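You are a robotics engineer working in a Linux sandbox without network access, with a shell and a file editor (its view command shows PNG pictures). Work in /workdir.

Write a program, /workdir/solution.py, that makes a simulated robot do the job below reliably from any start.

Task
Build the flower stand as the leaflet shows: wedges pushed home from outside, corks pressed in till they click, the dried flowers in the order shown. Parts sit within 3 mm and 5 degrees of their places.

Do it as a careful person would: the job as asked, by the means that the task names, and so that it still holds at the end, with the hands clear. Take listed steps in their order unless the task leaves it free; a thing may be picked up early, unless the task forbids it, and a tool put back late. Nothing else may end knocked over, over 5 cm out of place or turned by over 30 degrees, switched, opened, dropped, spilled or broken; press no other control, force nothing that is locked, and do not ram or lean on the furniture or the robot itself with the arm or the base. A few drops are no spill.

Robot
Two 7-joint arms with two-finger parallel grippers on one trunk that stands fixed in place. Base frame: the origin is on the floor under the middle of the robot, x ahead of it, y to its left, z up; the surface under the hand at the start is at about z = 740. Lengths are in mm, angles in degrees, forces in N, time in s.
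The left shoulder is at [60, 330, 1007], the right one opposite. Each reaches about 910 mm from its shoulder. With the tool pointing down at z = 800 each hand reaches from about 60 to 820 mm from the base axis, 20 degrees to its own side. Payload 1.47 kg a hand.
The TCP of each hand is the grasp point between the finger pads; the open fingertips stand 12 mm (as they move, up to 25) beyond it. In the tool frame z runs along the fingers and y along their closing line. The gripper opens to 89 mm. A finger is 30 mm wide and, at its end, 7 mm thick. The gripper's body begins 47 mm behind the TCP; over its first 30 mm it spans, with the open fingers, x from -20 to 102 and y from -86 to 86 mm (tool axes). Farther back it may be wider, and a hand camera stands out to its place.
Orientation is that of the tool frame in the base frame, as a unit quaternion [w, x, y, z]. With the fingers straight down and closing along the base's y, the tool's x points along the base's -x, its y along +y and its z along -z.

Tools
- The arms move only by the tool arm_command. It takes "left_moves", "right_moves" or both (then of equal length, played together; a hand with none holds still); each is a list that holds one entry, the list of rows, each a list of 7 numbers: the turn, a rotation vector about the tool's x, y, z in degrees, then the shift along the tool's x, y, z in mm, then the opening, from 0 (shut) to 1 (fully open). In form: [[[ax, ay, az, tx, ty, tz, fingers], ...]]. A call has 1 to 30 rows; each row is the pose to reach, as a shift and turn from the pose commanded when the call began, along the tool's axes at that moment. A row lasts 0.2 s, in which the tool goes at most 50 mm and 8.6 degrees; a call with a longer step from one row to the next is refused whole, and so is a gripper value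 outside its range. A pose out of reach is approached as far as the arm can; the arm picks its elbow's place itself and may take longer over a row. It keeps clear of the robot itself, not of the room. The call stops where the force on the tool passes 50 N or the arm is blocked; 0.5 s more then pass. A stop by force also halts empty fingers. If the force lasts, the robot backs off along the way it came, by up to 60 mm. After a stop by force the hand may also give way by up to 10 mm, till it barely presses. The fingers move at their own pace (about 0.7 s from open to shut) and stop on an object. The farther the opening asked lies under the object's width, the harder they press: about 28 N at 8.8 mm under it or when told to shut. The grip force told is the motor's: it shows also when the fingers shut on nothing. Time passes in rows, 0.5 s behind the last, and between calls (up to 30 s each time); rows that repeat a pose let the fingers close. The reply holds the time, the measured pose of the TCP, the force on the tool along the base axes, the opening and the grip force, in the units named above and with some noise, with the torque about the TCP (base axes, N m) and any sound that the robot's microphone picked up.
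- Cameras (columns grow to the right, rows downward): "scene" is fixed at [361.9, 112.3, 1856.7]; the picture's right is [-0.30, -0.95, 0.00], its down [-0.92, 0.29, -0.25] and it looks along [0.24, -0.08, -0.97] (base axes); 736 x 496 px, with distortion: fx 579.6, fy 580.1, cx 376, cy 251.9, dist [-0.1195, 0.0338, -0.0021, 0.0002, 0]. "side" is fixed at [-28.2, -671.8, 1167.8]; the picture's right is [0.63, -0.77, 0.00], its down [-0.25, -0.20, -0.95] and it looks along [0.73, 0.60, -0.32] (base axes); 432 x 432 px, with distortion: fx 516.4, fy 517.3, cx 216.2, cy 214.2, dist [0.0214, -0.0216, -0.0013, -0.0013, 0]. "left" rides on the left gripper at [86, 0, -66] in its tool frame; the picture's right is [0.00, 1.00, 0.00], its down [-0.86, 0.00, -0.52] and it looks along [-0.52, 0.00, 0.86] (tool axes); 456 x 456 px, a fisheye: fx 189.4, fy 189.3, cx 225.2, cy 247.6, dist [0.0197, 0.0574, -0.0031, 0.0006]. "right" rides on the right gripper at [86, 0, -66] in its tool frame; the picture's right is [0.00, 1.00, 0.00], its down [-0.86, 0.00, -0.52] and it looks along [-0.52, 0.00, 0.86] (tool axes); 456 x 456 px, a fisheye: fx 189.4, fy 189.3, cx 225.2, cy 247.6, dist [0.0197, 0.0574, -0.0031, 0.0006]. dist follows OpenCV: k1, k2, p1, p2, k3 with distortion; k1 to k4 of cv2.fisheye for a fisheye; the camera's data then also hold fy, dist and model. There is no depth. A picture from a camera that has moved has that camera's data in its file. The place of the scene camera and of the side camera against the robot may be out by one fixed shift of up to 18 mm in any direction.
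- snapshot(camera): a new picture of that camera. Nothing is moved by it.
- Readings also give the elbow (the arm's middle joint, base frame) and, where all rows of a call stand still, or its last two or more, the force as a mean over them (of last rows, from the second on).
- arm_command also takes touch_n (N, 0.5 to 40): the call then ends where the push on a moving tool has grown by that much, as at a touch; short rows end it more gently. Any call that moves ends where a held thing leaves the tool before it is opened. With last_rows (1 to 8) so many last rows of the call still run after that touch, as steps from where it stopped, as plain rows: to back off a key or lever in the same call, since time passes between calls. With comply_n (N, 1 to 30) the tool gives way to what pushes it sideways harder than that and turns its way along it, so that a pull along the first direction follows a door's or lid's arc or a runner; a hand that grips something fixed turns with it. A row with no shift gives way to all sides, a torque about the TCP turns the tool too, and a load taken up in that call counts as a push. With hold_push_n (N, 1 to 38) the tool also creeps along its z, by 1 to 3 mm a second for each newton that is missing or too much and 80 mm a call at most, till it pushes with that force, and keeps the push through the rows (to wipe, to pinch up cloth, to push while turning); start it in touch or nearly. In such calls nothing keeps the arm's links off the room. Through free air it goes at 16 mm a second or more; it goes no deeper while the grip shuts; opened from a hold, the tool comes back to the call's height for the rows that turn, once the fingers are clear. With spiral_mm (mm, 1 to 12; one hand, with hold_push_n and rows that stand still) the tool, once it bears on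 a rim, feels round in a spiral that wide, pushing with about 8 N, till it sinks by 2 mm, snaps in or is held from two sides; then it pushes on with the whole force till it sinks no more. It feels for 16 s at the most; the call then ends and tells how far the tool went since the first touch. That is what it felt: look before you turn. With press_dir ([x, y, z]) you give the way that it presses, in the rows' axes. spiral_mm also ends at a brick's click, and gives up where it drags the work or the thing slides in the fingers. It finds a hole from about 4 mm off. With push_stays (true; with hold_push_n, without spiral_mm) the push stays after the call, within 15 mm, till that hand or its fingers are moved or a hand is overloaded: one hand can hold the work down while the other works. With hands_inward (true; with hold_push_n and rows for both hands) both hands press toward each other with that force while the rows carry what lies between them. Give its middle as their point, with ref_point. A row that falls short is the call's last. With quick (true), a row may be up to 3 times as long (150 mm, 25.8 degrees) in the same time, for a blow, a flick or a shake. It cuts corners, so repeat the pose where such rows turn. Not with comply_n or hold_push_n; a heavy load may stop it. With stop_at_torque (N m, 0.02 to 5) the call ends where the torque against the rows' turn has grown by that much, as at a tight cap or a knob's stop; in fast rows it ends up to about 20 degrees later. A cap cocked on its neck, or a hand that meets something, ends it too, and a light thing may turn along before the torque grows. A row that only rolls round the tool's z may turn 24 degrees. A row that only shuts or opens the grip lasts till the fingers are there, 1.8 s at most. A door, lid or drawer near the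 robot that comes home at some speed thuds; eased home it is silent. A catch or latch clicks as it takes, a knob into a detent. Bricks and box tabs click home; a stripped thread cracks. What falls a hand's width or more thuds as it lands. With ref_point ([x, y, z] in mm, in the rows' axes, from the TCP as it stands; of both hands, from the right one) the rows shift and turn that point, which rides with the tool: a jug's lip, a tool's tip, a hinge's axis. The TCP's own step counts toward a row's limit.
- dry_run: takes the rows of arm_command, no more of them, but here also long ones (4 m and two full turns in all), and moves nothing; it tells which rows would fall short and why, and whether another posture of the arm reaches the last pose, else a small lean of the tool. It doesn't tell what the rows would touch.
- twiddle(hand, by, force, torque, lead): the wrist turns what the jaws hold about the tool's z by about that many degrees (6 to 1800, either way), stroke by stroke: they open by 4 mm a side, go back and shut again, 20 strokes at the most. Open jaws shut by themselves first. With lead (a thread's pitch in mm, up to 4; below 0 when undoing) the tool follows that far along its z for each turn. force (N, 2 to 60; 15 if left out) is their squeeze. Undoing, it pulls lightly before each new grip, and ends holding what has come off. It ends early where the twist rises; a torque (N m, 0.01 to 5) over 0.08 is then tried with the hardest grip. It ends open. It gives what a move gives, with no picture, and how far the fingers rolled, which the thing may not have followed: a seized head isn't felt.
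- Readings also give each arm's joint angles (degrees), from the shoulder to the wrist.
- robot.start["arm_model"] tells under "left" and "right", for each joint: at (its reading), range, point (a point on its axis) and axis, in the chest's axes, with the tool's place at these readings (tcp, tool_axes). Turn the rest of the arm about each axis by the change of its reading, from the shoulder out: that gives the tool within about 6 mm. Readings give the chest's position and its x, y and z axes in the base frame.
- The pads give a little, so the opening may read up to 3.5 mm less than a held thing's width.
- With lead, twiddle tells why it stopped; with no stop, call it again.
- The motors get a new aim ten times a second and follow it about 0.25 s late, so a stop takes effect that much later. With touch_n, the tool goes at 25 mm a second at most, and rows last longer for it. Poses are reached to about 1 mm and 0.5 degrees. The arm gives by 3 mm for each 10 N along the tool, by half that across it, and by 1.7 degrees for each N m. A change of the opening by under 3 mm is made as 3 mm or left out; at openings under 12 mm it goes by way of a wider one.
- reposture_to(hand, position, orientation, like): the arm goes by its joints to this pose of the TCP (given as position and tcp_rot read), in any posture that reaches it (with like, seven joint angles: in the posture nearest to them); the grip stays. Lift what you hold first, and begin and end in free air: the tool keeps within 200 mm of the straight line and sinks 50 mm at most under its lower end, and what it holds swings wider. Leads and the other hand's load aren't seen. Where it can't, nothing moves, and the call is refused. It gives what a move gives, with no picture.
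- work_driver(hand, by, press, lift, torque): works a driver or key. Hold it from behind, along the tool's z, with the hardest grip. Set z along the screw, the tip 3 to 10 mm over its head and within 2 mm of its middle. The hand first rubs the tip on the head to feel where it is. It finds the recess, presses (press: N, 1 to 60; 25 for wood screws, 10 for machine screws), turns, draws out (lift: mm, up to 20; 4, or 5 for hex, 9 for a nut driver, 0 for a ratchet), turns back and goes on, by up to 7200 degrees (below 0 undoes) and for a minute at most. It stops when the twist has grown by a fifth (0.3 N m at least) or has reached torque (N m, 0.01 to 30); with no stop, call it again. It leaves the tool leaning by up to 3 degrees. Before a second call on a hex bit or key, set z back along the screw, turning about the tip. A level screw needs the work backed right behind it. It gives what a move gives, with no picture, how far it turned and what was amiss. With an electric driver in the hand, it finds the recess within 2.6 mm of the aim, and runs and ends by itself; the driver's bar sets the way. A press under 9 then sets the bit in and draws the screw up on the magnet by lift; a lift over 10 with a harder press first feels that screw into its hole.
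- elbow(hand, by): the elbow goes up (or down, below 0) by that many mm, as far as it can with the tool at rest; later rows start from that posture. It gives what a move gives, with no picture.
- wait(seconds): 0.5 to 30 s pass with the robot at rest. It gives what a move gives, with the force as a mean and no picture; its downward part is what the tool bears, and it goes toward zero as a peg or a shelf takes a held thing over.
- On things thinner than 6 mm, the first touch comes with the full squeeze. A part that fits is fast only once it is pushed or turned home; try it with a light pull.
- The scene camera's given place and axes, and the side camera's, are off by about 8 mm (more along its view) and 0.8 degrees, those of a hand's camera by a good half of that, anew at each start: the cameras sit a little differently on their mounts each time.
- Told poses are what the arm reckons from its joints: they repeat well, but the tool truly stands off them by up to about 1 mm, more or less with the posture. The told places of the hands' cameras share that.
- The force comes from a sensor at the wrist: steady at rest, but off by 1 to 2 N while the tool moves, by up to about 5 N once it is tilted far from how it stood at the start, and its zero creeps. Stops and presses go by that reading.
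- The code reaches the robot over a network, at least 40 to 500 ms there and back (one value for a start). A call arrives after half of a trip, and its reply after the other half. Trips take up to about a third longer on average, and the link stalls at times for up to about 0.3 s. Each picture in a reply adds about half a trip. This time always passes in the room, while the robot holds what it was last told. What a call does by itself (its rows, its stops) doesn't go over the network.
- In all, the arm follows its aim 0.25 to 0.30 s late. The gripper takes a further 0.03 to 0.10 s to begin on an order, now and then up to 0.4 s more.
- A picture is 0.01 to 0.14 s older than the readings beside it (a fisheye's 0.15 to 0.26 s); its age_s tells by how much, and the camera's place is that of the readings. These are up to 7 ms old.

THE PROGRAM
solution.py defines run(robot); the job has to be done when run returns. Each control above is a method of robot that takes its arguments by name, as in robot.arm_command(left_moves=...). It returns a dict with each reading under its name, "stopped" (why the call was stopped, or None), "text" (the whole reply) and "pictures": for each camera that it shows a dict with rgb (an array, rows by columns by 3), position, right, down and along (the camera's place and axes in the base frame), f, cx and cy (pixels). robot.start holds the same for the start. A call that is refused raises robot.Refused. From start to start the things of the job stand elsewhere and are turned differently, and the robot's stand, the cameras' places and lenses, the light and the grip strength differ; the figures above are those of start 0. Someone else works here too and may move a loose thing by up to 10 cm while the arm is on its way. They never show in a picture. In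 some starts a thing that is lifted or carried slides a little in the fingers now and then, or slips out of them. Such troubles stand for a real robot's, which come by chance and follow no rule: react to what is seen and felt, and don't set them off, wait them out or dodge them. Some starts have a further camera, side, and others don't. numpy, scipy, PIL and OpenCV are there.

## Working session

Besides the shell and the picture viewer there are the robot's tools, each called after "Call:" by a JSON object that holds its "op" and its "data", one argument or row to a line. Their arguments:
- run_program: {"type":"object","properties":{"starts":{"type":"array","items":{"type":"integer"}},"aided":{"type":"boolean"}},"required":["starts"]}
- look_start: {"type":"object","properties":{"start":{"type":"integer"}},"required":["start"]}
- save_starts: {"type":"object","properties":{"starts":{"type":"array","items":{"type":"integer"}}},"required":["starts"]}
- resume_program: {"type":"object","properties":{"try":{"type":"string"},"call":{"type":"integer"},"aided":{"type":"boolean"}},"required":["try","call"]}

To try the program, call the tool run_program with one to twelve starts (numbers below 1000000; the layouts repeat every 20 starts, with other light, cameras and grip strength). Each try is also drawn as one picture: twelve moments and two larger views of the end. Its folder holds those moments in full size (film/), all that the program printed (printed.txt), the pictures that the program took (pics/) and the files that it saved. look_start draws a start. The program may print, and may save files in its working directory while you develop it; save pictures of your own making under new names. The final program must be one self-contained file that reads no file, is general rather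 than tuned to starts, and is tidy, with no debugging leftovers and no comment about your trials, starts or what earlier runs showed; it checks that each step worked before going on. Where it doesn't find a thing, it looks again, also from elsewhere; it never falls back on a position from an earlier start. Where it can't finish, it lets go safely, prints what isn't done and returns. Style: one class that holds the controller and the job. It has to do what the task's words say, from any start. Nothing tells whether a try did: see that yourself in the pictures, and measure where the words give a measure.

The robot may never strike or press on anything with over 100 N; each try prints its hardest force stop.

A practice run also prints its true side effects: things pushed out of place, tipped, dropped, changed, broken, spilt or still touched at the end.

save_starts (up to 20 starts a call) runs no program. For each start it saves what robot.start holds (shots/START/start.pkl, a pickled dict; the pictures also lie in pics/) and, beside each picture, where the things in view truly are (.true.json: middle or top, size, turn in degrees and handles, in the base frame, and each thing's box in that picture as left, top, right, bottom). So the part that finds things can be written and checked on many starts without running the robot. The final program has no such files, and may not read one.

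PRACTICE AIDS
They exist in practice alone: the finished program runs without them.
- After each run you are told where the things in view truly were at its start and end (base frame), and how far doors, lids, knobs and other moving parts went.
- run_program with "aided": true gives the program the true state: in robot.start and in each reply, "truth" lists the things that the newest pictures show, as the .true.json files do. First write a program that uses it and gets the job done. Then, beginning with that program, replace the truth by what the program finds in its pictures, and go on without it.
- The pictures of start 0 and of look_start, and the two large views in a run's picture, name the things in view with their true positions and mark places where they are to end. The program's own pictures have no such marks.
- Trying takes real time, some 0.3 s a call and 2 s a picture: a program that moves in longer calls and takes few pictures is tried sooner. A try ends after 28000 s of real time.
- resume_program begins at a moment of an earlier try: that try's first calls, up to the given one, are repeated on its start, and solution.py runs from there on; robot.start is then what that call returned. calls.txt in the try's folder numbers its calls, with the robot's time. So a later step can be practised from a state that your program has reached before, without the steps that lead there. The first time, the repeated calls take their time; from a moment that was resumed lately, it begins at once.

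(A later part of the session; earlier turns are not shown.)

```bash
cd /workdir; cat src/12_kit.py src/17_grasp.py src/55_plan.py
```

```text
# ---------------------------------------------------------------- the kit

TABLE, EDGE_TO_LEAFLET = 740.0, 450.0
POST_X, ROW_Y, TUBE_X = 104.0, 18.0, (-66.0, -22.0, 22.0, 66.0)
TRAY_Y = (-84.0, -28.0, 28.0, 84.0)
ON_FACE = [turn(X, 90), turn(X, -90)]


def rail_shape(colour, slot_width):
    holes = [hole(oblong(16.8, slot_width, 10, x)) for x in (-POST_X, POST_X)]
    holes += [hole(circle(25.4, 10, x)) for x in TUBE_X]
    return shape(colour, [block(244, 48, 0, 10)], holes=holes, spacing=4, order=2, levels=(0, 16))


def post_shape():
    profile = [(27, 0), (30, 1.5), (30, 16), (42, 16), (42, 36), (30, 36), (30, 71.5), (25, 74), (20, 74),
               (20, 105), (14, 108)]
    slot = np.array([[8, -3.4, 84], [8, 3.4, 84], [8, 3.4, 94.7], [8, -3.4, 94.7]])
    solids = [block(16, 30, 0, 72), block(16, 42, 16, 36), block(16, 20, 72, 106), block(16, 14, 106, 108)]
    return shape('oak', solids, [body(*[oblong(16, *ring) for ring in profile])],
                 [hole(slot, -X), hole(carry(turn(Z, 180), slot), X)], 2.5, [turn(Y, 90), turn(X, 90)], 2)


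def wedge_shape():
    rings = [oblong(top, 6, x, -top / 2) for top, x in ((7, -24), (10, 0), (20, 0), (20, 14))]
    solids = [block(14, 6, 0, 20, x=7), block(24, 6, 0, 7, x=-12), block(12, 6, 7, 8.5, x=-6)]
    return shape('walnut', solids, [body(*[carry(turn(Y, 90), ring) for ring in rings])], spacing=1.5,
                 rests=[*ON_FACE, turn(Y, 18), turn(Y, -18), turn(X, 180) @ turn(Y, -28)],
                 levels=(0, 8, 90))


def stem_shape(colour, length, width, head):
    """A dried flower of that length, with a head of that width and height."""
    angles = np.radians(np.linspace(-80, 80, 9))
    bloom = turned(*zip(width * np.cos(angles), length - head / 2 + head / 2 * np.sin(angles)))
    stalk = turned((3, 0), (3, length - head))
    stalk.facets = stalk.facets[:0]
    solids = [rod(3, 0, length - head), rod(0.55 * width, length - head + 1, length - 1),
              rod(0.9 * width, length - 0.7 * head, length - 0.3 * head)]
    model = shape(colour, solids, [bloom, stalk], spacing=4, rests=[turn(Y, 85)], order=24)
    model.corners = np.r_[model.corners, circle(3, 0)]
    model.neck, model.radius = length - head, length
    return model


SHAPES = {
    'rail tray': shape('slate', [block(260, 240, 0, 8), *[block(45, 31.5, 8, 24.8, x, -80) for x in (-65, 65)],
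                                 *[block(8, 140, 8, 16, x, 42.5) for x in (-44, 44)]], spacing=6, levels=[0]),
    'parts tray': shape('slate', [block(260, 240, 0, 8), block(35, 202, 8, 20, -35), block(41, 208, 8, 39, 35),
                                  block(19, 188, 8, 47, 100), block(20, 71, 8, 13.5, -100),
                                  *[block(20, 52, 8, 13.5, -100, y) for y in (-82, 82)]], spacing=6, levels=[0],
                        holes=[hole(circle(width, z, x, y))
                               for width, z, x in ((19.5, 20, -35), (25.8, 39, 35)) for y in TRAY_Y]),
    'plinth': shape('oak', [block(244, 100, 0, 22)], spacing=4, levels=[0],
                    holes=[*[hole(oblong(16.3, 30.3, 22, x, ROW_Y)) for x in (-POST_X, POST_X)],
                           hole(oblong(57.6, 5, 22, 0, -38))]),
    'dark rail': rail_shape('walnut', 30.6),
    'pale rail': rail_shape('oak', 20.4),
    'post': post_shape(),
    'wedge': wedge_shape(),
    'tube': shape('glass', [rod(25, 7, 92), rod(18, 1, 7)], spacing=3, rests=[turn(Y, 90), turn(Y, 72)], order=24,
                  bodies=[turned((9, 0), (15.5, 1.2), (20.5, 3.8), (23.8, 7.3), (25, 11.5), (25, 92))]),
    'cork': shape('oak', [rod(28, 0, 11), rod(19, -10, 0)], [turned((17, -10), (21, -6), (21, 0), (28, 0), (28, 11))],
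                  [hole(circle(12.3, 11))], 3, [turn(Y, 62), turn(Y, 180)], 24, (0, 8, 10)),
    'lavender': stem_shape('purple', 164, 14.5, 44),
    'billy button': stem_shape('yellow', 143, 23.5, 24),
    'globe amaranth': stem_shape('crimson', 144, 20.5, 25),
    'bunny tail': stem_shape('cream', 156, 19.5, 36),
    'sign': shape('slate', [block(56, 4, 0, 30)], rests=ON_FACE),
}
FLAT_THINGS = ('rail tray', 'parts tray', 'plinth')
LARGE_THINGS = ('plinth', 'pale rail', 'dark rail', 'rail tray', 'parts tray')
FLOWERS = ('lavender', 'billy button', 'globe amaranth', 'bunny tail')
KIT = (*LARGE_THINGS, 'post', 'post', *FLOWERS, *['tube'] * 4, *['cork'] * 4, 'wedge', 'wedge', 'sign')

# Poses that are easily taken for each other, and where things lie against others in the kit as it is laid out.
LOOK_ALIKES = {'plinth': [turn(Z, 180)], 'rail': [shift(-44), shift(44)], 'tray': [turn(Z, 90 * k) for k in (1, 2, 3)]}
LAID_OUT = {'dark rail': ('pale rail', [turn(Z, angle) @ shift(0, 85) for angle in (0, 180)]),
            'rail tray': ('dark rail', [turn(Z, angle) @ shift(0, -85, -16) for angle in (0, 180)]),
            'sign': ('parts tray', [shift(-100, 0, 8) @ turn(Z, -90)]),
            **{flower: ('parts tray', [shift(100, y, 8) for y in TRAY_Y]) for flower in FLOWERS}}


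# ---------------------------------------------------------------- grasps and seats

def grasps(width, rows, frame=pose(), cost=0.0, plays=(10, 6)):
    """Ways to hold a thing, with the fingers closing along the frame's y and the camera on either side.

    A row holds the tool's tilt toward the frame's x, the x and z of a point on the fingertips' edge, how far the
    edge's middle lies from that point, and how far short of its seat the thing is let go; None where it can't be
    seated in this grasp. A play is how much wider than the thing the fingers open.
    """
    return [Record(pose=frame @ shift(x, 0, z) @ turn(Y, 180 + tilt) @ shift(aside) @ turn(Z, side)
                   @ shift(z=-fingertip(width)), width=width, least=max(width - 2.5, width / 2),
                   opening=width + play, short=short, cost=cost + 1.5 * (play < plays[0]))
            for tilt, x, z, aside, short in rows for side in (0, 180) for play in plays]


def stem_grasps(neck):
    """By the stalk, just under the head; the fingers stop above the cork, and the flower slides the rest."""
    rows = [(90, -10, neck - 2.5, -16, 136.5 - neck), (75, -9, neck - 5, -16, 138 - neck)]
    return grasps(3, rows, plays=[13]) + grasps(3, [(90, -3.5, neck - 3, -16, 137 - neck)], cost=3, plays=[13])


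ACROSS, BACK_ACROSS = turn(Z, -90), turn(Z, 90)
WEDGE_ENDS = [(90, -1.8, 1.5, 16, None), (90, -1.8, 0, 4, None), (90, -1.8, 12, -16, None)]
RAIL_GRASPS = (grasps(48, [(0, 0, -2, 0, 0), (15, 0, 0, 0, 0), (30, 0, 2, 0, 0)], plays=(12, 6))
               + grasps(48, [(0, 0, 1.5, 0, 0), (15, 0, 5.5, 0, 0)], cost=1, plays=(12, 6))
               + grasps(48, [(0, 26, -2, 0, 0), (0, 26, 1.5, 0, 0)], cost=1, plays=(12, 6)))
GRASPS = {
    'post': (grasps(16, [(0, 0, 80, 0, 0), (15, 0, 82, 0, 0), (30, 0, 84, 0, 0)], ACROSS, plays=(14, 6))
             + grasps(20, [(0, 0, 80, 0, 0), (15, 0, 82, 0, 0), (30, 0, 86, 0, 0)], cost=0.5, plays=(14, 6))
             + grasps(20, [(30, -6.5, 88, -16, 0), (45, -6.5, 91, -16, 0), (60, -6.5, 100, -16, 0),
                           (90, -6.5, 108, -16, 0)], cost=1)
             + grasps(30, [(90, -6.5, 54, 0, None), (120, -6.5, 46, 16, None), (135, -6.5, 53, 16, None)], cost=1)
             + grasps(16, [(45, -8, 85, -16, 0), (90, -8, 55, 0, None)], ACROSS, cost=2, plays=[10])),
    'dark rail': RAIL_GRASPS,
    'pale rail': RAIL_GRASPS,
    'wedge': (grasps(6, [(0, -3, 7.5, -16, 7), (-15, 1.5, 4, -16, 7), (15, -3, 11, -16, 7)])
              + grasps(6, [(0, -3, 11, -16, 7), (-15, 1.5, 7, -16, 7), (-30, 6.5, 4, -16, 7), (-30, 6.5, 7, -16, 7),
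                           (30, -3, 17.5, -16, 7)], cost=1.5, plays=[10])
              + grasps(6, [(0, 13, 7.5, 16, None), (-18, 0, 8, 0, None), (18, 0, 10, 0, None), (90, -4, 10, 0, None),
                           (150, 7, 13, 0, None)], cost=1, plays=[10])
              + [grasp for frame in (ACROSS, BACK_ACROSS) for grasp in
                 grasps(38, WEDGE_ENDS, shift(-5) @ frame, plays=(8, 5))
                 + grasps(20, [(90, -1.8, z, 0, None) for z in (0, -10, 10)], shift(7, 0, 10) @ frame @ turn(X, 90),
                          cost=1, plays=[8])]),
    'tube': (grasps(25, [(0, 0, 72, 0, 0), (15, 0, 75, 0, 0), (30, 0, 76, 6, 0)])
             + grasps(25, [(30, -10.5, 81, -16, 5), (45, -10.5, 87, -16, 6), (60, -10.5, 92, -16, 6),
                           (90, -10.5, 99, -16, 3)], cost=1, plays=[7])
             + grasps(25, [(90, -8, 50, 0, None), (120, -10.5, 40, 16, None), (135, -10.5, 46, 16, None)], plays=[8])),
    'cork': (grasps(28, [(0, 0, 1.5, 0, 0), (15, 8, 1.5, 16, 0)])
             + grasps(28, [(0, 0, 4.5, 0, 0), (30, 4.5, 1.5, 16, 0), (30, 8.7, -2, 16, 0), (45, 5, -1.5, 16, 0), (60, -2, 0.5, 16, 0),
                           (180, 0, 9.5, 0, None), (135, 6, 9.5, -16, None), (90, -6, 5, 0, None)], cost=1, plays=[8])),
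    **{flower: stem_grasps(SHAPES[flower].neck) for flower in FLOWERS},
    'sign': (grasps(56, [(20, 10, 12.5, 16, 0), (30, 4, 12.5, 16, 0), (45, 2, 12.5, 16, 0), (60, -3, 12.5, 16, 0)], ACROSS)
             + grasps(56, [(0, 0, 12.5, 0, None), (90, -1, 1.5, 16, None), (-90, 1, 1.5, -16, None)], ACROSS, plays=[8])),
}
PINCHES = grasps(30, [(tilt, 0, 14, 0, 0) for tilt in (0, -15, 15, -30, 30)], shift(-1) @ ACROSS, plays=[28])
PRESSES = grasps(0, [(0, 0, 11, 0, 0), (12, 8, 11, 16, 0), (25, 8, 11, 16, 0)], plays=[0])
DRAGS = [grasp for frame, width in ((pose(), 20), (turn(Z, 180), 20), (ACROSS, 16), (BACK_ACROSS, 16))
         for grasp in grasps(width, [(0, 0, 80, 0, 0), (15, 0, 82, 0, 0)], frame, plays=[12])]


def fitting(seats, into, entry, slack, parked, tries):
    """How a kind of part goes on the stand, and on the table.

    That is: its seats in the plinth's frame, the kind of part that takes it, from where it comes to its seat, the
    shifts and turns that it can make there, the ways in which it may be put down for a new grasp, and by what steps
    it is tried farther aside when it doesn't go in.
    """
    return Record(seats=seats, into=into, entry=np.array(entry, float), slack=slack, parked=parked,
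                  asides=tries * np.array([0, 0, 1, -1, 2, -2]))


STEPS = {
    'post': fitting([shift(x, ROW_Y, 6) for x in (-POST_X, POST_X)], 'plinth', 26 * Z, (0.2, (0.5, 0.5, 0.7)),
                    [pose(), turn(Y, 90)], 0.7),
    'dark rail': fitting([shift(0, ROW_Y, 42)], 'plinth', 82 * Z, (0.4, 0.15), [pose()], 0.65),
    'pale rail': fitting([shift(0, ROW_Y, 80)], 'plinth', 44 * Z, (0.5, 0.15), [pose()], 0.65),
    'wedge': fitting([shift(0, ROW_Y, 90.3) @ turn(Z, angle) @ shift(POST_X + 8) for angle in (0, 180)], 'post',
                     (34, 0, 2.1), ((3, 0.3, 0.5), 1.5), [turn(X, 8), turn(X, -8), pose(), *ON_FACE], 0.7),
    'tube': fitting([shift(x, ROW_Y, 22) for x in TUBE_X], 'pale rail', 78 * Z, (0.3, 0.3), [turn(Y, 90), pose()], 3),
    'cork': fitting([shift(x, ROW_Y, 114) for x in TUBE_X], 'tube', 19 * Z, (0.6, 1.0), [pose(), turn(Y, 90)], 1.5),
    **{flower: fitting([shift(x, ROW_Y, 25)], 'cork', 112 * Z, ((1.5, 1.5, 1), (2.5, 2.5, 0.1)), [turn(Y, 85)], 5)
       for flower, x in zip(FLOWERS, TUBE_X)},
    'sign': fitting([shift(0, -38, 12)], 'plinth', 19 * Z, (0.5, (2, 0.2, 0.5)), [pose(), *ON_FACE], 0.8),
}
DETOUR = 14.0

    # ------------------------------------------------------------ planning

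    def shoulder(self, hand):
        return self.arms[hand].points[0]

    def reach_costs(self, hand, tools, heights, *ways):
        """The strain of each tool pose and of the poses on the ways from it; infinite where the arm can't do them."""
        costs = np.full(len(tools), np.inf)
        near = np.flatnonzero(norm(tools[:, :3, 3] - 170 * tools[:, :3, 2] - self.shoulder(hand)) < 735)
        if len(near):
            joints, strain = self.postures(hand, tools[near])
            strain += 0.004 * np.abs(joints - self.joints(hand)).sum(1)
            costs[near] = np.where(self.arm_room(heights, hand, joints) > 8, strain, np.inf)
            for way in ways:
                fine = costs[near] < np.inf
                near, joints = near[fine], joints[fine]
                if len(near):
                    costs[near] += 0.3 * self.postures(hand, way[near], joints)[1]
        return costs

    def hold_costs(self, places, options, maps, away, seated=False):
        """What it costs to hold a thing, by place, hand, grasp and symmetry; places holds the symmetries of each.

        The hand has to come and go both along its own axis and by the shift away, which is in the thing's frame at
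        a seat and else in the base frame.
        """
        shorts = [pose(unit(away) * (grasp.short or 0) * seated) for grasp in options]
        tools = places[:, None] @ np.array([short @ grasp.pose for short, grasp in zip(shorts, options)])[:, None]
        lifted = tools.copy()
        lifted[..., :3, 3] += places[:, None, :, :3, :3] @ away if seated else away
        lean, roll = np.degrees(np.arccos(np.clip(-tools[..., 2, 2], -1, 1))), np.degrees(np.abs(tools[..., 2, 1]))
        room = np.full(lean.shape, np.inf)
        for k, grasp in enumerate(options):
            cloud = gripper_cloud(grasp.opening, grasp.width, STAND_OFF)
            left = (lean[:, k] < 93) & (roll[:, k] < 25) & (grasp.short is not None or not seated)
            for heights, cost in zip(maps, (13, 8, 3, 1, 0)):
                for poses in (tools, lifted)[:1 + away[:2].any()]:
                    if left.any():
                        left[left] = self.headroom(heights, poses[:, k][left], cloud) > 0.8
                room[:, k][left] = cost * (0.4 if seated else 1) + grasp.cost / 2
        costs, clear = np.full((2, *room.shape), np.inf), room < np.inf
        tools, lifted = tools[clear], lifted[clear]
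        for cost, hand in zip(costs, HANDS):
            cost[clear] = self.reach_costs(hand, tools, maps[-1], lifted, tools @ shift(z=-STAND_OFF))
        noise = self.random.exponential(0.01 + min(self.setbacks, 3), (2, 1, len(options), 1))
        return np.moveaxis(costs + room + (lean / 70) ** 2 + (roll / 7) ** 2 + noise, 0, 1)

    def best_hold(self, places, options, maps):
        """The hand, the grasp and the one of the places that suit best."""
        costs = self.hold_costs(places[None], options, maps, 30 * Z)[0]
        if costs.min() == np.inf:
            raise RuntimeError('no hand gets at it')
        hand, grasp, place = np.unravel_index(costs.argmin(), costs.shape)
        return HANDS[hand], options[grasp], place

    def free_table(self, things, lowest=TABLE):
        """A flat map of how far each point is from these things, the leaflet, and ground under the lowest height."""
        heights = self.relief(things)[0]
        free = ((lowest <= heights) & (heights <= TABLE)).astype(np.uint8)
        return cv2.distanceTransform(free, cv2.DIST_L2, 5).ravel()

    def parking_places(self, thing, count):
        """Random poses in which the thing may be put down on the bare table, many of them at its front edge."""
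        model, random, ways = thing.shape, self.random, STEPS[thing.kind].parked
        if thing.pose[2, 2] < 0.9 and not self.load or self.giving_up:
            ways = [*ways, pose(axes=thing.pose[:3, :3])]
        spots = random.uniform((self.edge + 50, -450, 0), (790, 450, 0), (30 * count, 3))
        if thing.kind == 'wedge':
            spots[::2, 0] = self.edge + random.uniform(30, 44, 15 * count)
        places = motions(spots, np.outer(random.uniform(0, 360, len(spots)), Z))
        places = places @ random.choice(ways, len(spots)) @ pose(-model.middle)
        corners = carry_all(places, model.corners)
        places[:, 2, 3] += TABLE + 8 * (thing.kind in FLOWERS) - corners[..., 2].min(1)
        room = np.minimum(self.free_table(self.known(thing))[cells(corners)], 520 - np.abs(corners[..., 1]))
        return places[room.min(1) > 20][:count]

    @staticmethod
    def variants(thing):
        """The poses in which the thing looks as it does now; the first of a round thing has its y level."""
        spin = heading(thing.pose[2]) if len(thing.shape.symmetries) > 2 else 0
        return thing.pose @ turn(Z, spin) @ thing.shape.symmetries

    def plan(self, thing, parks=0, more=()):
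        """The first move on the cheapest way of a thing to a seat, over so many places on the table if that helps.

        It tells the hand and the grasp, which may be one of those more, the thing's pose as it is to be taken, and
        where it goes: to a seat, turned by a symmetry, if its turn has come, or else to a place on the table.
        """
        model, maps, seats = thing.shape, self.relief(self.known(thing)), self.free_seats(thing.kind)
        usual, poses = len(GRASPS[thing.kind]), self.variants(thing)
        options = GRASPS[thing.kind] + ([self.load.grasp] if self.load else list(more))
        if self.load:
            source = np.full((2, len(options), 1), np.inf)
            source[HANDS.index(self.load.hand), -1] = 0
        else:
            source = self.hold_costs(poses[None], options, maps, 60 * Z)[0]
        goals = np.array([self.seat_pose(thing.kind, seat) @ model.symmetries for seat in seats])
        seating = self.hold_costs(goals, options, maps, STEPS[thing.kind].entry, True)
        due = thing.kind == self.open_step()[0] and not self.giving_up
        totals = [np.where(due, seating + source.min(2)[..., None] + (self.load.handicap if self.load else 0), np.inf)]
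        if parks and source.min() < np.inf:
            places = self.parking_places(thing, parks)[:, None] @ model.symmetries[::1 + len(poses) // 12]
            parking = self.hold_costs(places, options, maps, 40 * Z)
            own = parking[:, :, :usual].min(3).reshape(len(places), -1)
            onward = DETOUR + (own + seating[:, :, :usual].min((0, 3)).ravel()).min(1)
            onward = np.minimum(onward, DETOUR + (own + (own + onward[:, None]).min(0)).min(1))
            onward = onward if due and not more else np.minimum(onward, 60)
            totals.append(parking + source.min(2)[..., None] + onward[:, None, None, None])
        total = min(totals, key=np.min)
        place, hand, grasp, symmetry = np.unravel_index(total.argmin(), total.shape)
        move = Record(cost=total.min(), thing=thing, hand=HANDS[hand], grasp=options[grasp], seat=None,
                      pose=poses[source[hand, grasp].argmin()])
        if total is totals[0]:
            move.seat, move.symmetry = seats[place], model.symmetries[symmetry]
        else:
            move.place = places[place, symmetry]
        return move

    def loose_grasps(self, thing):
        """Random grasps from above that get some hold of the thing as it lies: enough to take it to a freer place."""
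        random, count = self.random, 9000 // min(len(thing.shape.symmetries), 8)
        points = carry(thing.pose, random.permutation(thing.shape.cloud)[:600])
        lines = [heading(axis) for other in (thing, *self.of_kind('parts tray')) if other.pose is not None
                 for axis in other.pose[:3, :3].T if abs(axis[2]) < 0.6]
        yaws = random.choice(lines, count) + 7.5 * random.integers(48, size=count) * (random.random(count) < 0.8)
        leans = random.choice((0, 0, 6, 12, 20, 30, 45), count) * random.choice((-1, 1), count)
        tips = (motions(random.choice(points, count), np.outer(yaws + 90 * random.integers(4, size=count), Z))
                @ motions(random.uniform((-14, 0, -10), (14, 0, -2), (count, 3)), np.outer(180 - leans, Y)))
        tips[:, 2, 3] = np.maximum(tips[:, 2, 3], max(TABLE, points[:, 2].min()) + 1.3 + 16 * np.abs(tips[:, 2, 0]))
        found = []
        for tip in tips:
            local = (points - tip[:3, 3]) @ tip[:3, :3]
            between = local[(np.abs(local[:, 0]) < 17) & (local[:, 2] < 0.5)]
            if len(between) < 10 or local[:, 2].min() < -42:
                continue
            ends = between[:, 1].min(), between[:, 1].max()
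            on_pads = between[(np.abs(between[:, 0]) < 11) & (between[:, 2] < -2.5)]
            patches = [on_pads[np.abs(on_pads[:, 1] - end) < 0.6] for end in ends]
            if all(map(len, patches)):
                a, b = (patch.mean(0) for patch in patches)
                width, askew = 2 * round((ends[1] - ends[0]) / 2), norm((a - b) * (1, 0, 1)) / norm(a - b)
                lever = norm(carry(tip, (a + b) / 2) - self.middle(thing))
                if 4 < width < 70 and askew < 0.5:
                    grip = inverse(self.variants(thing)[0]) @ tip @ shift(0, sum(ends) / 2, -fingertip(width))
                    found.append(Record(pose=grip, width=width, least=2, opening=width + 8, short=None,
                                        cost=8 * askew + (lever / 25) ** 2 - 14 / max(a[2], b[2])))
        return found

    def way_out(self, thing, *waiting):
        """A move that takes the thing out of a tight spot, or one that first takes away what is in the way of that."""
        near = [(norm((self.middle(other) - self.middle(thing))[:2]), other)
                for other in self.known(thing, *waiting, *self.stand()) if other.kind in STEPS]
        near = [other for distance, other in sorted(near, key=lambda pair: pair[0]) if distance < 220]
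        options, costs = GRASPS[thing.kind] + ([] if thing.kind in FLOWERS else self.loose_grasps(thing)), []
        for count in range(len(near) + 1):
            maps = self.relief(self.known(thing, *near[:count]))
            costs.append(self.hold_costs(self.variants(thing)[None], options, maps, 60 * Z).min((0, 1, 3)))
            if costs[-1].min() < 9:
                break
        count = np.argmin(np.min(costs, 1) + 4 * np.sqrt(np.arange(len(costs))))
        self.log('way out', thing.kind, len(options), np.min(costs, 1).round(1), [other.kind for other in near[:count]])  #DBG
        if count:
            return self.way_out(near[count - 1], thing, *waiting)
        return self.plan(thing, 150, [options[k] for k in np.argsort(costs[0])[:12]])

    def vantages(self, hands, point, count, leans=(0, 25), backs=(55, 80, 115, 160, 210), beside=None):
        """A hand and poses of its tool from which it sees the point closely and from different sides."""
        rows = np.array([(yaw, lean, back) for yaw in range(0, 360, 20) for lean in leans for back in backs])
        tools = np.array([tool_pose(point, yaw, lean) @ shift(-20, 0, -back) for yaw, lean, back in rows])
        rays = carry_all(tools, np.array([[86, 0, -66]]))[:, 0] - point
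        heights, cloud = self.relief(self.obstacles())[-1], gripper_cloud(WIDEST, 0)
        clear = self.headroom(np.maximum(heights, self.safe_height() - 20), tools, cloud) > 20
        hidden = self.depth(point, unit(rays), [*self.obstacles(), *(beside or [])], 2.0) < norm(rays)
        choices = []
        for hand in hands:
            costs = rows[:, 2] / 25 + 6 * hidden + self.reach_costs(hand, tools, heights) + self.random.random(len(rows))
            joints = self.postures(hand, tools)[0]
            costs[~clear | bool(beside) & (self.nearness(hand, joints) < ARMS_APART + 30)] = np.inf
            chosen, total = [], 0
            for _ in range(count):
                chosen, total = chosen + [costs.argmin()], total + costs.min()
                costs = costs + 25 * np.maximum(0, unit(rays) @ unit(rays[chosen[-1]]) - 0.6)
            chosen.sort(key=lambda k: joints[k, 6] * -np.sign(self.joints(hand)[6]))
            choices.append((total, hand, tools[chosen]))
        total, hand, tools = min(choices, key=lambda choice: choice[0])
        if total == np.inf:
            raise RuntimeError('no camera gets a view')
        self.openings[hand] = WIDEST
        return hand, tools

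    def site_costs(self, sites, free):
        """How unhandy it is to build with the plinth at each of the poses."""
        parts, rails = (min(HANDS, key=lambda hand: norm(self.shoulder(hand) - self.middle(self.of_kind(kind)[0])))
                        if self.of_kind(kind)[0].pose is not None else side
                        for kind, side in (('parts tray', 'right'), ('dark rail', 'left')))
        row = carry_all(sites, np.array([(x, ROW_Y, 0) for x in (-135, 0, 135)]))
        reaches = np.c_[norm((row - self.shoulder(parts))[..., :2]) - 640, norm((row[:, 1] - self.shoulder(rails))[:, :2]) - 650]
        facing = dot(sites[:, :2, 1], unit((row[:, 1] - self.shoulder(parts) * (1, 0.5, 0))[:, :2]))
        tall = self.free_table([thing for thing in self.known(*self.stand()) if thing.kind in FLOWERS], 0)
        return ((np.maximum(reaches, 0) / 30) ** 2).sum(1) + 8 * (1 - facing) \
            + (np.maximum(0, 130 - tall[cells(row)].min(1)) / 30) ** 2 \
            + np.maximum(0, 30 - free[cells(carry_all(sites, self.plinth.shape.corners))].min(1)) / 12

    def plan_drag(self, post):
        """A hand, its grasp of the post and the plinth's way to a handier place; None if there is none."""
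        shares, start = np.linspace(0, 1, 19)[:, None], self.plinth.pose
        free, outline = self.free_table(self.known(*self.stand())), surface([block(244, 100, 0, 0)], 12)
        outline = outline[(np.abs(outline[:, :2]) > (121, 49)).any(1)].astype(np.float32)
        begin = np.array([*start[:2, 3], heading(start[:, 0])])
        ends = self.random.uniform((self.edge + 60, -220, begin[2] - 215), (720, 220, begin[2] + 215), (20000, 3))
        costs = self.site_costs(self.planar(ends), free) + np.abs(ends - begin) @ (0.002, 0.002, 0.003)
        fits = free[cells(carry_all(self.planar(ends), outline))].min(1) > 10
        useful = np.flatnonzero(fits & (costs < self.site_costs(start[None], free)[0] - 1))
        chosen = np.repeat(useful[np.argsort(costs[useful])][:1500], 4)
        middles = (begin + ends[chosen]) / 2 + self.random.normal(size=(len(chosen), 3)) * (70, 70, 40) * (np.arange(len(chosen)) % 4)[:, None] / 2
        ways = (1 - shares) ** 2 * begin + 2 * shares * (1 - shares) * middles[:, None] + shares ** 2 * ends[chosen, None]
        ways = self.planar(ways.reshape(-1, 3)).reshape(-1, len(shares), 4, 4)
        room = np.array([free[cells(carry_all(way, outline))].min(1) for way in ways.astype(np.float32)]).reshape(-1, len(shares))
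        ways = ways[(room >= np.minimum(8, room[:, :1] - 0.5 + 40 * shares.T)).all(1)]
        heights = self.relief(self.known(*self.stand()))[-1]
        grips = STEPS['post'].seats[post.seat] @ np.array([grasp.pose for grasp in DRAGS])
        for way in ways[np.unique(np.geomspace(1, max(1, len(ways)), 25).astype(int)) - 1] if len(ways) else []:
            tools, choices = way[::3] @ grips[:, None], []
            for hand in HANDS:
                joints, strain = self.postures(hand, tools.reshape(-1, 4, 4))
                leaps = np.abs(np.diff(joints.reshape(len(DRAGS), -1, 7), axis=1)).max((1, 2))
                strain = np.where(leaps < 80, strain.reshape(len(DRAGS), -1).max(1), np.inf)
                choices += [(cost, hand, grasp) for cost, grasp, poses in zip(strain, DRAGS, tools) if cost < 10
                            and self.headroom(heights, poses, gripper_cloud(grasp.opening, grasp.width, STAND_OFF)).min() > 5]
            if choices:
                return *min(choices, key=lambda choice: choice[0])[1:], way
        return None

    @staticmethod
    def planar(rows):
        """Poses on the table from rows of x, y and yaw."""
        return motions(np.c_[rows[:, :2], np.full(len(rows), TABLE)], np.outer(rows[:, 2], Z))
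```

```bash
cd /workdir; cat src/60_job.py src/90_run.py src/91_dbgrun.py
```

```text
    # ------------------------------------------------------------ taking and putting

    def close_on(self, hand, grasp, goal):
        """Goes from the stand-off to a grasp and shuts the fingers; returns whether they hold that width."""
        if self.feel(hand, 3, goal @ shift(z=-40), goal) < 2.5 or self.feel(hand, 4, goal) < 2.5:
            self.grip(hand, 0)
            if grasp.least < self.width(hand) < grasp.width + 3:
                return True
        self.let_go(hand, grasp.opening)
        return False

    def let_go(self, hand, opening):
        self.load, self.openings[hand], tool = None, opening, self.tool(hand)
        self.go(hand, tool, tool, tool @ shift(z=-STAND_OFF), pace=16)

    def pick(self, move):
        thing, hand, grasp = move.thing, move.hand, move.grasp
        thing.pose, self.openings[hand] = move.pose, grasp.opening
        self.confirm(thing, self.look_from(hand, thing.pose @ grasp.pose @ shift(z=-STAND_OFF)))
        goal = thing.pose @ grasp.pose
        if not self.close_on(hand, grasp, goal):
            thing.misses += 1
            self.lose(thing)
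            raise RuntimeError(f'the fingers missed the {thing.kind}')
        taken = grasp.pose @ pose((inverse(goal) @ self.tool(hand))[:3, 3] * (1, 0, 1))
        self.load = Record(thing=thing, hand=hand, grasp=Record(**{**vars(grasp), 'pose': taken}), taken=taken,
                           handicap=0)
        thing.home, thing.misses = False, 0
        self.go(hand, moved(self.tool(hand), 45 * Z), pace=12)

    def park(self, move):
        """Puts the load down on the table, to be taken in another way."""
        thing, hand, grasp = self.load.thing, self.load.hand, self.load.grasp
        goal = move.place @ grasp.pose
        self.travel(hand, moved(goal, 25 * Z))
        self.feel(hand, 3, moved(goal, -5 * Z))
        self.let_go(hand, grasp.opening)
        self.lose(thing)

    def aim(self, move, short, aside=0.0):
        """The tool's pose with the load so far short of its seat."""
        return self.seat_pose(move.thing.kind, move.seat, short) @ shift(y=aside) @ move.symmetry @ self.load.grasp.pose

    def line_up(self, move):
        """Looks and corrects till the load hangs before its seat."""
        hand, start = move.hand, norm(STEPS[move.thing.kind].entry)
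        for _ in range(4):
            self.sight([self.look(hand), *self.second_view(move)])
            if apart(self.tool(hand), self.aim(move, start)) < 2.5:
                return
            if apart(self.tool(hand), self.aim(move, start)) > 12:
                raise RuntimeError('the stand or the load has moved')
            self.go(hand, self.aim(move, start))

    def second_view(self, move):
        """The hand that holds a flower hides its foot, so the other hand looks at that if it can."""
        if move.thing.kind not in FLOWERS:
            return []
        hand, gripper = other_hand(move.hand), Record(pose=self.tool(move.hand), shape=gripper_shape(3))
        try:
            _, (tool,) = self.vantages([hand], carry(move.thing.pose, 15 * Z), 1, (20, 40, 55), (80, 115, 160, 210, 260), [gripper])
        except RuntimeError:
            return []
        view = self.look_from(hand, tool)
        return [view]

    def lower_in(self, move, attempt, aside):
        """Lowers the load into its seat; returns whether it went in, or else lifts it off the rim.

        A rail that lands on one post swings in the fingers under a light push, so it is first dipped a little only.
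        """
        hand, kind, short = move.hand, move.thing.kind, move.grasp.short
        start, aside = norm(STEPS[kind].entry), aside * unit(np.cross(self.tool(hand)[:3, 1], Z))
        above, dipped, goal = (moved(self.aim(move, height), aside) for height in (start - 7, start - 16, short or -3))
        self.go(hand, above, pace=5)
        unloaded, left = self.force(hand)[2], np.inf
        if 'rail' not in kind or self.feel(hand, 4, dipped) < 2.5 and self.force(hand)[2] < unloaded + 1.3:
            left = self.feel(hand, 3 if kind in FLOWERS else 5, goal)
            if left > 6 and kind not in FLOWERS:
                left = self.feel(hand, 7, goal)
            if left > 7.5 and attempt and kind == 'post':
                self.push_down(hand, 7, spiral_mm=3)
                self.go(hand, moved(self.tool(hand), 3.5 * Z))
                left = self.tool(hand)[2, 3] - goal[2, 3]
        self.log('lowered', move.thing.kind, 'left %.1f' % left, aside.round(1))  #DBG
        if left < (15 if kind == 'tube' else 7.5):
            return True
        self.go(hand, moved(self.tool(hand), (above[2, 3] + 7 - self.tool(hand)[2, 3]) * Z), pace=15)
        return False

    def slide_in(self, move, attempt, aside):
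        """Slides a wedge into its post; returns whether it went in, or else draws it back.

        The stand yields before a wedge that misses, so it is the camera that tells.
        """
        hand, wedge = move.hand, move.thing
        self.go(hand, self.aim(move, 27, aside), pace=5)
        self.feel(hand, 5, self.aim(move, 26, aside), self.aim(move, move.grasp.short, aside))
        way = self.seat_pose('wedge', move.seat)[:3, 0]
        self.sight([self.look(hand)], moved(self.plinth.pose, -12 * way))
        out = (wedge.pose - self.seat_pose('wedge', move.seat))[:3, 3] @ way
        self.log('wedge out %.1f' % out, aside)  #DBG
        if out > 14:
            self.go(hand, moved(self.tool(hand), (34 - out) * (way + Z / 16)), pace=10)
        return out <= 14

    def seat(self, move):
        """Puts the load in its seat, lets go of it and makes sure that it stays there."""
        thing, hand = move.thing, move.hand
        self.travel(hand, self.aim(move, norm(STEPS[thing.kind].entry)))
        for attempt, aside in enumerate(STEPS[thing.kind].asides):
            self.line_up(move)
            if (self.slide_in if thing.kind == 'wedge' else self.lower_in)(move, attempt, aside):
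                break
        else:
            self.load.handicap += 30
            raise RuntimeError(f'the {thing.kind} does not go in')
        self.load, thing.seat, opening = None, move.seat, move.grasp.opening
        if thing.kind in FLOWERS:
            *steps, opening = np.linspace(12, 2 * thing.shape.corners[:, 0].max() + 5, 4)
            for step in steps:
                self.grip(hand, step)
        self.let_go(hand, opening)
        self.check_seated([thing], [self.look(hand)])

    # ------------------------------------------------------------ the steps

    def drag(self, post):
        """Slides the plinth, by a post that stands in it, to where both hands can work on it."""
        plan = self.plan_drag(post)
        if plan:
            hand, grasp, way = plan
            grip, self.openings[hand] = STEPS['post'].seats[post.seat] @ grasp.pose, grasp.opening
            self.log('drag', hand, way[0][:2, 3].round(), round(heading(way[0][:, 0])), way[-1][:2, 3].round(), round(heading(way[-1][:, 0])))  #DBG
            self.rest(other_hand(hand))
            self.sight([self.look_from(hand, self.plinth.pose @ grip @ shift(z=-STAND_OFF))])
            if apart(self.plinth.pose, way[0]) > 5:
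                raise RuntimeError('the stand has moved')
            if not self.close_on(hand, grasp, self.plinth.pose @ grip):
                self.lose(post)
                raise RuntimeError('the fingers missed the post')
            start = self.tool(hand)
            self.go(hand, *[moved(place @ grip, (start - place @ grip)[2, 3] * Z) for place in way[1:]], pace=25)
            for thing in self.stand():
                thing.pose = self.tool(hand) @ inverse(start) @ thing.pose
            self.let_go(hand, grasp.opening)
            self.check_seated([post], [self.look(hand)])
        post.home = True

    def work_on(self, thing, options, *left_out):
        """Brings a hand over a seated part; returns it with its grasp and the pose at which it does its work."""
        symmetries = thing.shape.symmetries
        hand, grasp, k = self.best_hold(self.seat_pose(thing.kind, thing.seat) @ symmetries, options,
                                        self.relief(self.known(thing, *left_out)))
        self.openings[hand], grip = grasp.opening, symmetries[k] @ grasp.pose
        goal = self.seat_pose(thing.kind, thing.seat) @ grip
        self.check_seated([thing], [self.look_from(hand, goal @ shift(z=-40))])
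        if apart(goal, self.seat_pose(thing.kind, thing.seat) @ grip) > 12:
            raise RuntimeError('the stand has moved')
        return hand, grasp, self.seat_pose(thing.kind, thing.seat) @ grip

    def pinch(self, wedge):
        """Pushes a wedge home, with one finger on its head and the other behind the post."""
        hand, grasp, goal = self.work_on(wedge, PINCHES, self.holder('wedge', wedge.seat))
        if self.feel(hand, 4, goal @ shift(z=-25), goal) < 2.5:
            self.grip(hand, 0)
            for _ in range(3):
                if self.width(hand) > 31.5:
                    self.grip(hand, self.width(hand) + 6)
                    self.grip(hand, 0)
        width = self.width(hand)
        self.let_go(hand, grasp.opening)
        self.log('pinched', width)  #DBG
        if width < 27:
            self.lose(wedge)
        if not 27 <= width < 31.5:
            raise RuntimeError('the wedge is not home')
        wedge.home = True
        self.check_seated([wedge], [self.look(hand)])

    def press(self, cork):
        """Presses a cork in, ever harder, till it clicks. The arm bends outward under the push, and aims against that."""
        hand, _, goal = self.work_on(cork, PRESSES)
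        self.clicked, last = False, 0
        if self.feel(hand, 3, moved(goal, 15 * Z), moved(goal, -4 * Z)) < 8:
            inward = unit((self.shoulder(hand) - goal[:3, 3]) * (1, 1, 0))
            for force in (16, 27, 38):
                if not self.clicked:
                    self.push_down(hand, force, 0.15 * (force - last) * inward)
                    last = force
            if not self.clicked:
                self.go(hand, moved(self.tool(hand), -4 * Z), moved(self.tool(hand), -4 * Z), pace=1)
        self.go(hand, moved(self.tool(hand), 0.5 * last * Z), moved(self.tool(hand), (30 + 0.5 * last) * Z), pace=10)
        self.log('pressed', last, self.clicked)  #DBG
        if not self.clicked:
            raise RuntimeError('the cork did not click')
        cork.home = True

    def fetch(self, things):
        """Brings one of these parts to a seat, or a stage nearer to it, or out of the way."""
        if any(map(self.doubt, things)):
            return
        for parks in (0, 250):
            move = min((self.plan(thing, parks) for thing in things), key=lambda move: move.cost + 8 * move.pose[2, 2])
            if move.cost < DETOUR + 4:
                break
        if not self.load and (move.cost > 3 * DETOUR or move.thing.misses > 1):
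            other = min(map(self.way_out, things), key=lambda move: move.cost)
            move = other if other.cost < np.inf else move
            if self.doubt(move.thing):
                return
        self.log('PLAN', move.thing.kind, move.hand, 'seat', move.seat, 'cost %.1f' % move.cost, 'grasp', [g is move.grasp for g in GRASPS[move.thing.kind] + [move.grasp]].index(True), 'loose' * (move.grasp.least == 2), self.middle(move.thing).round(), 'park %s' % move.place[:3, 3].round() if move.seat is None else '')  #DBG
        if move.cost == np.inf:
            for thing in things:
                thing.clear = False
            raise RuntimeError(f'no way was found to move the {move.thing.kind}')
        if not self.load:
            self.pick(move)
        (self.park if move.seat is None else self.seat)(move)

    def doubt(self, thing):
        """Has a thing looked at closely, with its like beside it, unless it is upright and not tiny; tells if so."""
        plain = thing.kind != 'wedge' and thing.pose[2, 2] > 0.99 and (thing.level or thing.kind in FLOWERS)
        if self.load or thing.clear or plain:
            return False
        place = self.middle(thing)
        for other in self.known(*self.stand()):
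            if other.kind == thing.kind and norm(self.middle(other) - place) < 40:
                self.lose(other)
        return True

    def clutter(self):
        """The loose parts that lie on the plinth or lean on it."""
        return [thing for thing in self.known(*self.stand()) if thing.kind in STEPS
                and (np.abs(carry(inverse(self.plinth.pose) @ thing.pose, thing.shape.cloud)[:, :2]) < (120, 48)).all(1).any()]

    def open_step(self):
        """The kind of part that the leaflet asks for next, and the seated part of it that isn't yet home."""
        for kind in STEPS:
            loose = [thing for thing in self.of_kind(kind) if thing.seat is not None and not thing.home
                     and kind in ('post', 'wedge', 'cork')]
            if loose or self.free_seats(kind):
                return kind, (loose or [None])[0]
        return None, None

    def next_step(self):
        """Does what is next to do; returns whether the stand is done."""
        lost = [thing for thing in self.things if thing.pose is None and thing.last is not None]
        kind, loose = self.open_step()
        due = [thing for thing in self.known(*self.stand()) if thing.kind == kind]
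        if self.load:
            self.fetch([self.load.thing])
        elif self.plinth.pose is None or any(thing.kind in FLAT_THINGS for thing in lost):
            self.survey()
        elif lost:
            self.inspect(lost[0].last)
        elif kind and not (loose or due):
            self.survey()
        elif self.clutter():
            self.fetch(self.clutter())
        elif loose:
            {'post': self.drag, 'wedge': self.pinch, 'cork': self.press}[kind](loose)
        elif kind:
            self.fetch(due)
        else:
            hand, tools = self.vantages(HANDS, carry(self.plinth.pose, (0, -15, 90)), 2, (25, 45), (115, 160, 210))
            self.check_seated(self.stand()[1:], [self.look_from(hand, tool) for tool in tools])
            return True
        return False

    def withdraw(self):
        """Puts down what a hand still holds, and takes both hands clear."""
        for hand in HANDS * 2:
            try:
                if self.load:
                    move = self.plan(self.load.thing, 250)
                    self.park(move) if move.cost < np.inf else self.set_down()
                self.rest(hand)
            except (RuntimeError, self.robot.Refused) as trouble:
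                print('While withdrawing:', trouble)

    def set_down(self):
        hand = self.load.hand
        self.feel(hand, 3, moved(self.tool(hand), (TABLE - self.tool(hand)[2, 3]) * Z))
        self.let_go(hand, self.load.grasp.opening)

    def build(self):
        done, trouble = False, 'too many steps'
        for _ in range(250):
            try:
                done = self.next_step()
            except (RuntimeError, self.robot.Refused) as setback:
                self.setbacks, trouble = self.setbacks + 1, setback
                self.log('SETBACK', setback)  #DBG
            except LookupError as missing:
                self.setbacks, trouble = np.inf, missing
            if done or self.setbacks > 25:
                break
        self.setbacks, self.giving_up = 0, True
        self.withdraw()
        if done:
            print('The flower stand is built.')
        else:
            left = [kind for kind in STEPS if self.free_seats(kind) or kind == self.open_step()[0]]
            print(f'Not done: {", ".join(left) or "the last check"} ({trouble}).')


def run(robot):
    StandBuilder(robot).build()


LIMIT = 1450


def run(robot):
    import traceback, time
    builder = StandBuilder(robot)
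    step = builder.next_step
    def limited():
        if builder.state['time'] > LIMIT or builder.setbacks > 10:
            raise LookupError('debug time limit')
        return step()
    builder.next_step = limited
    try:
        builder.build()
    except Exception:
        builder.log(traceback.format_exc())
        print('CRASH', traceback.format_exc()[-300:])
    builder.log('END cpu %.0f' % time.process_time())
    print('t', builder.state['time'], 'setbacks', open('log.txt').read().count('SETBACK'))
```

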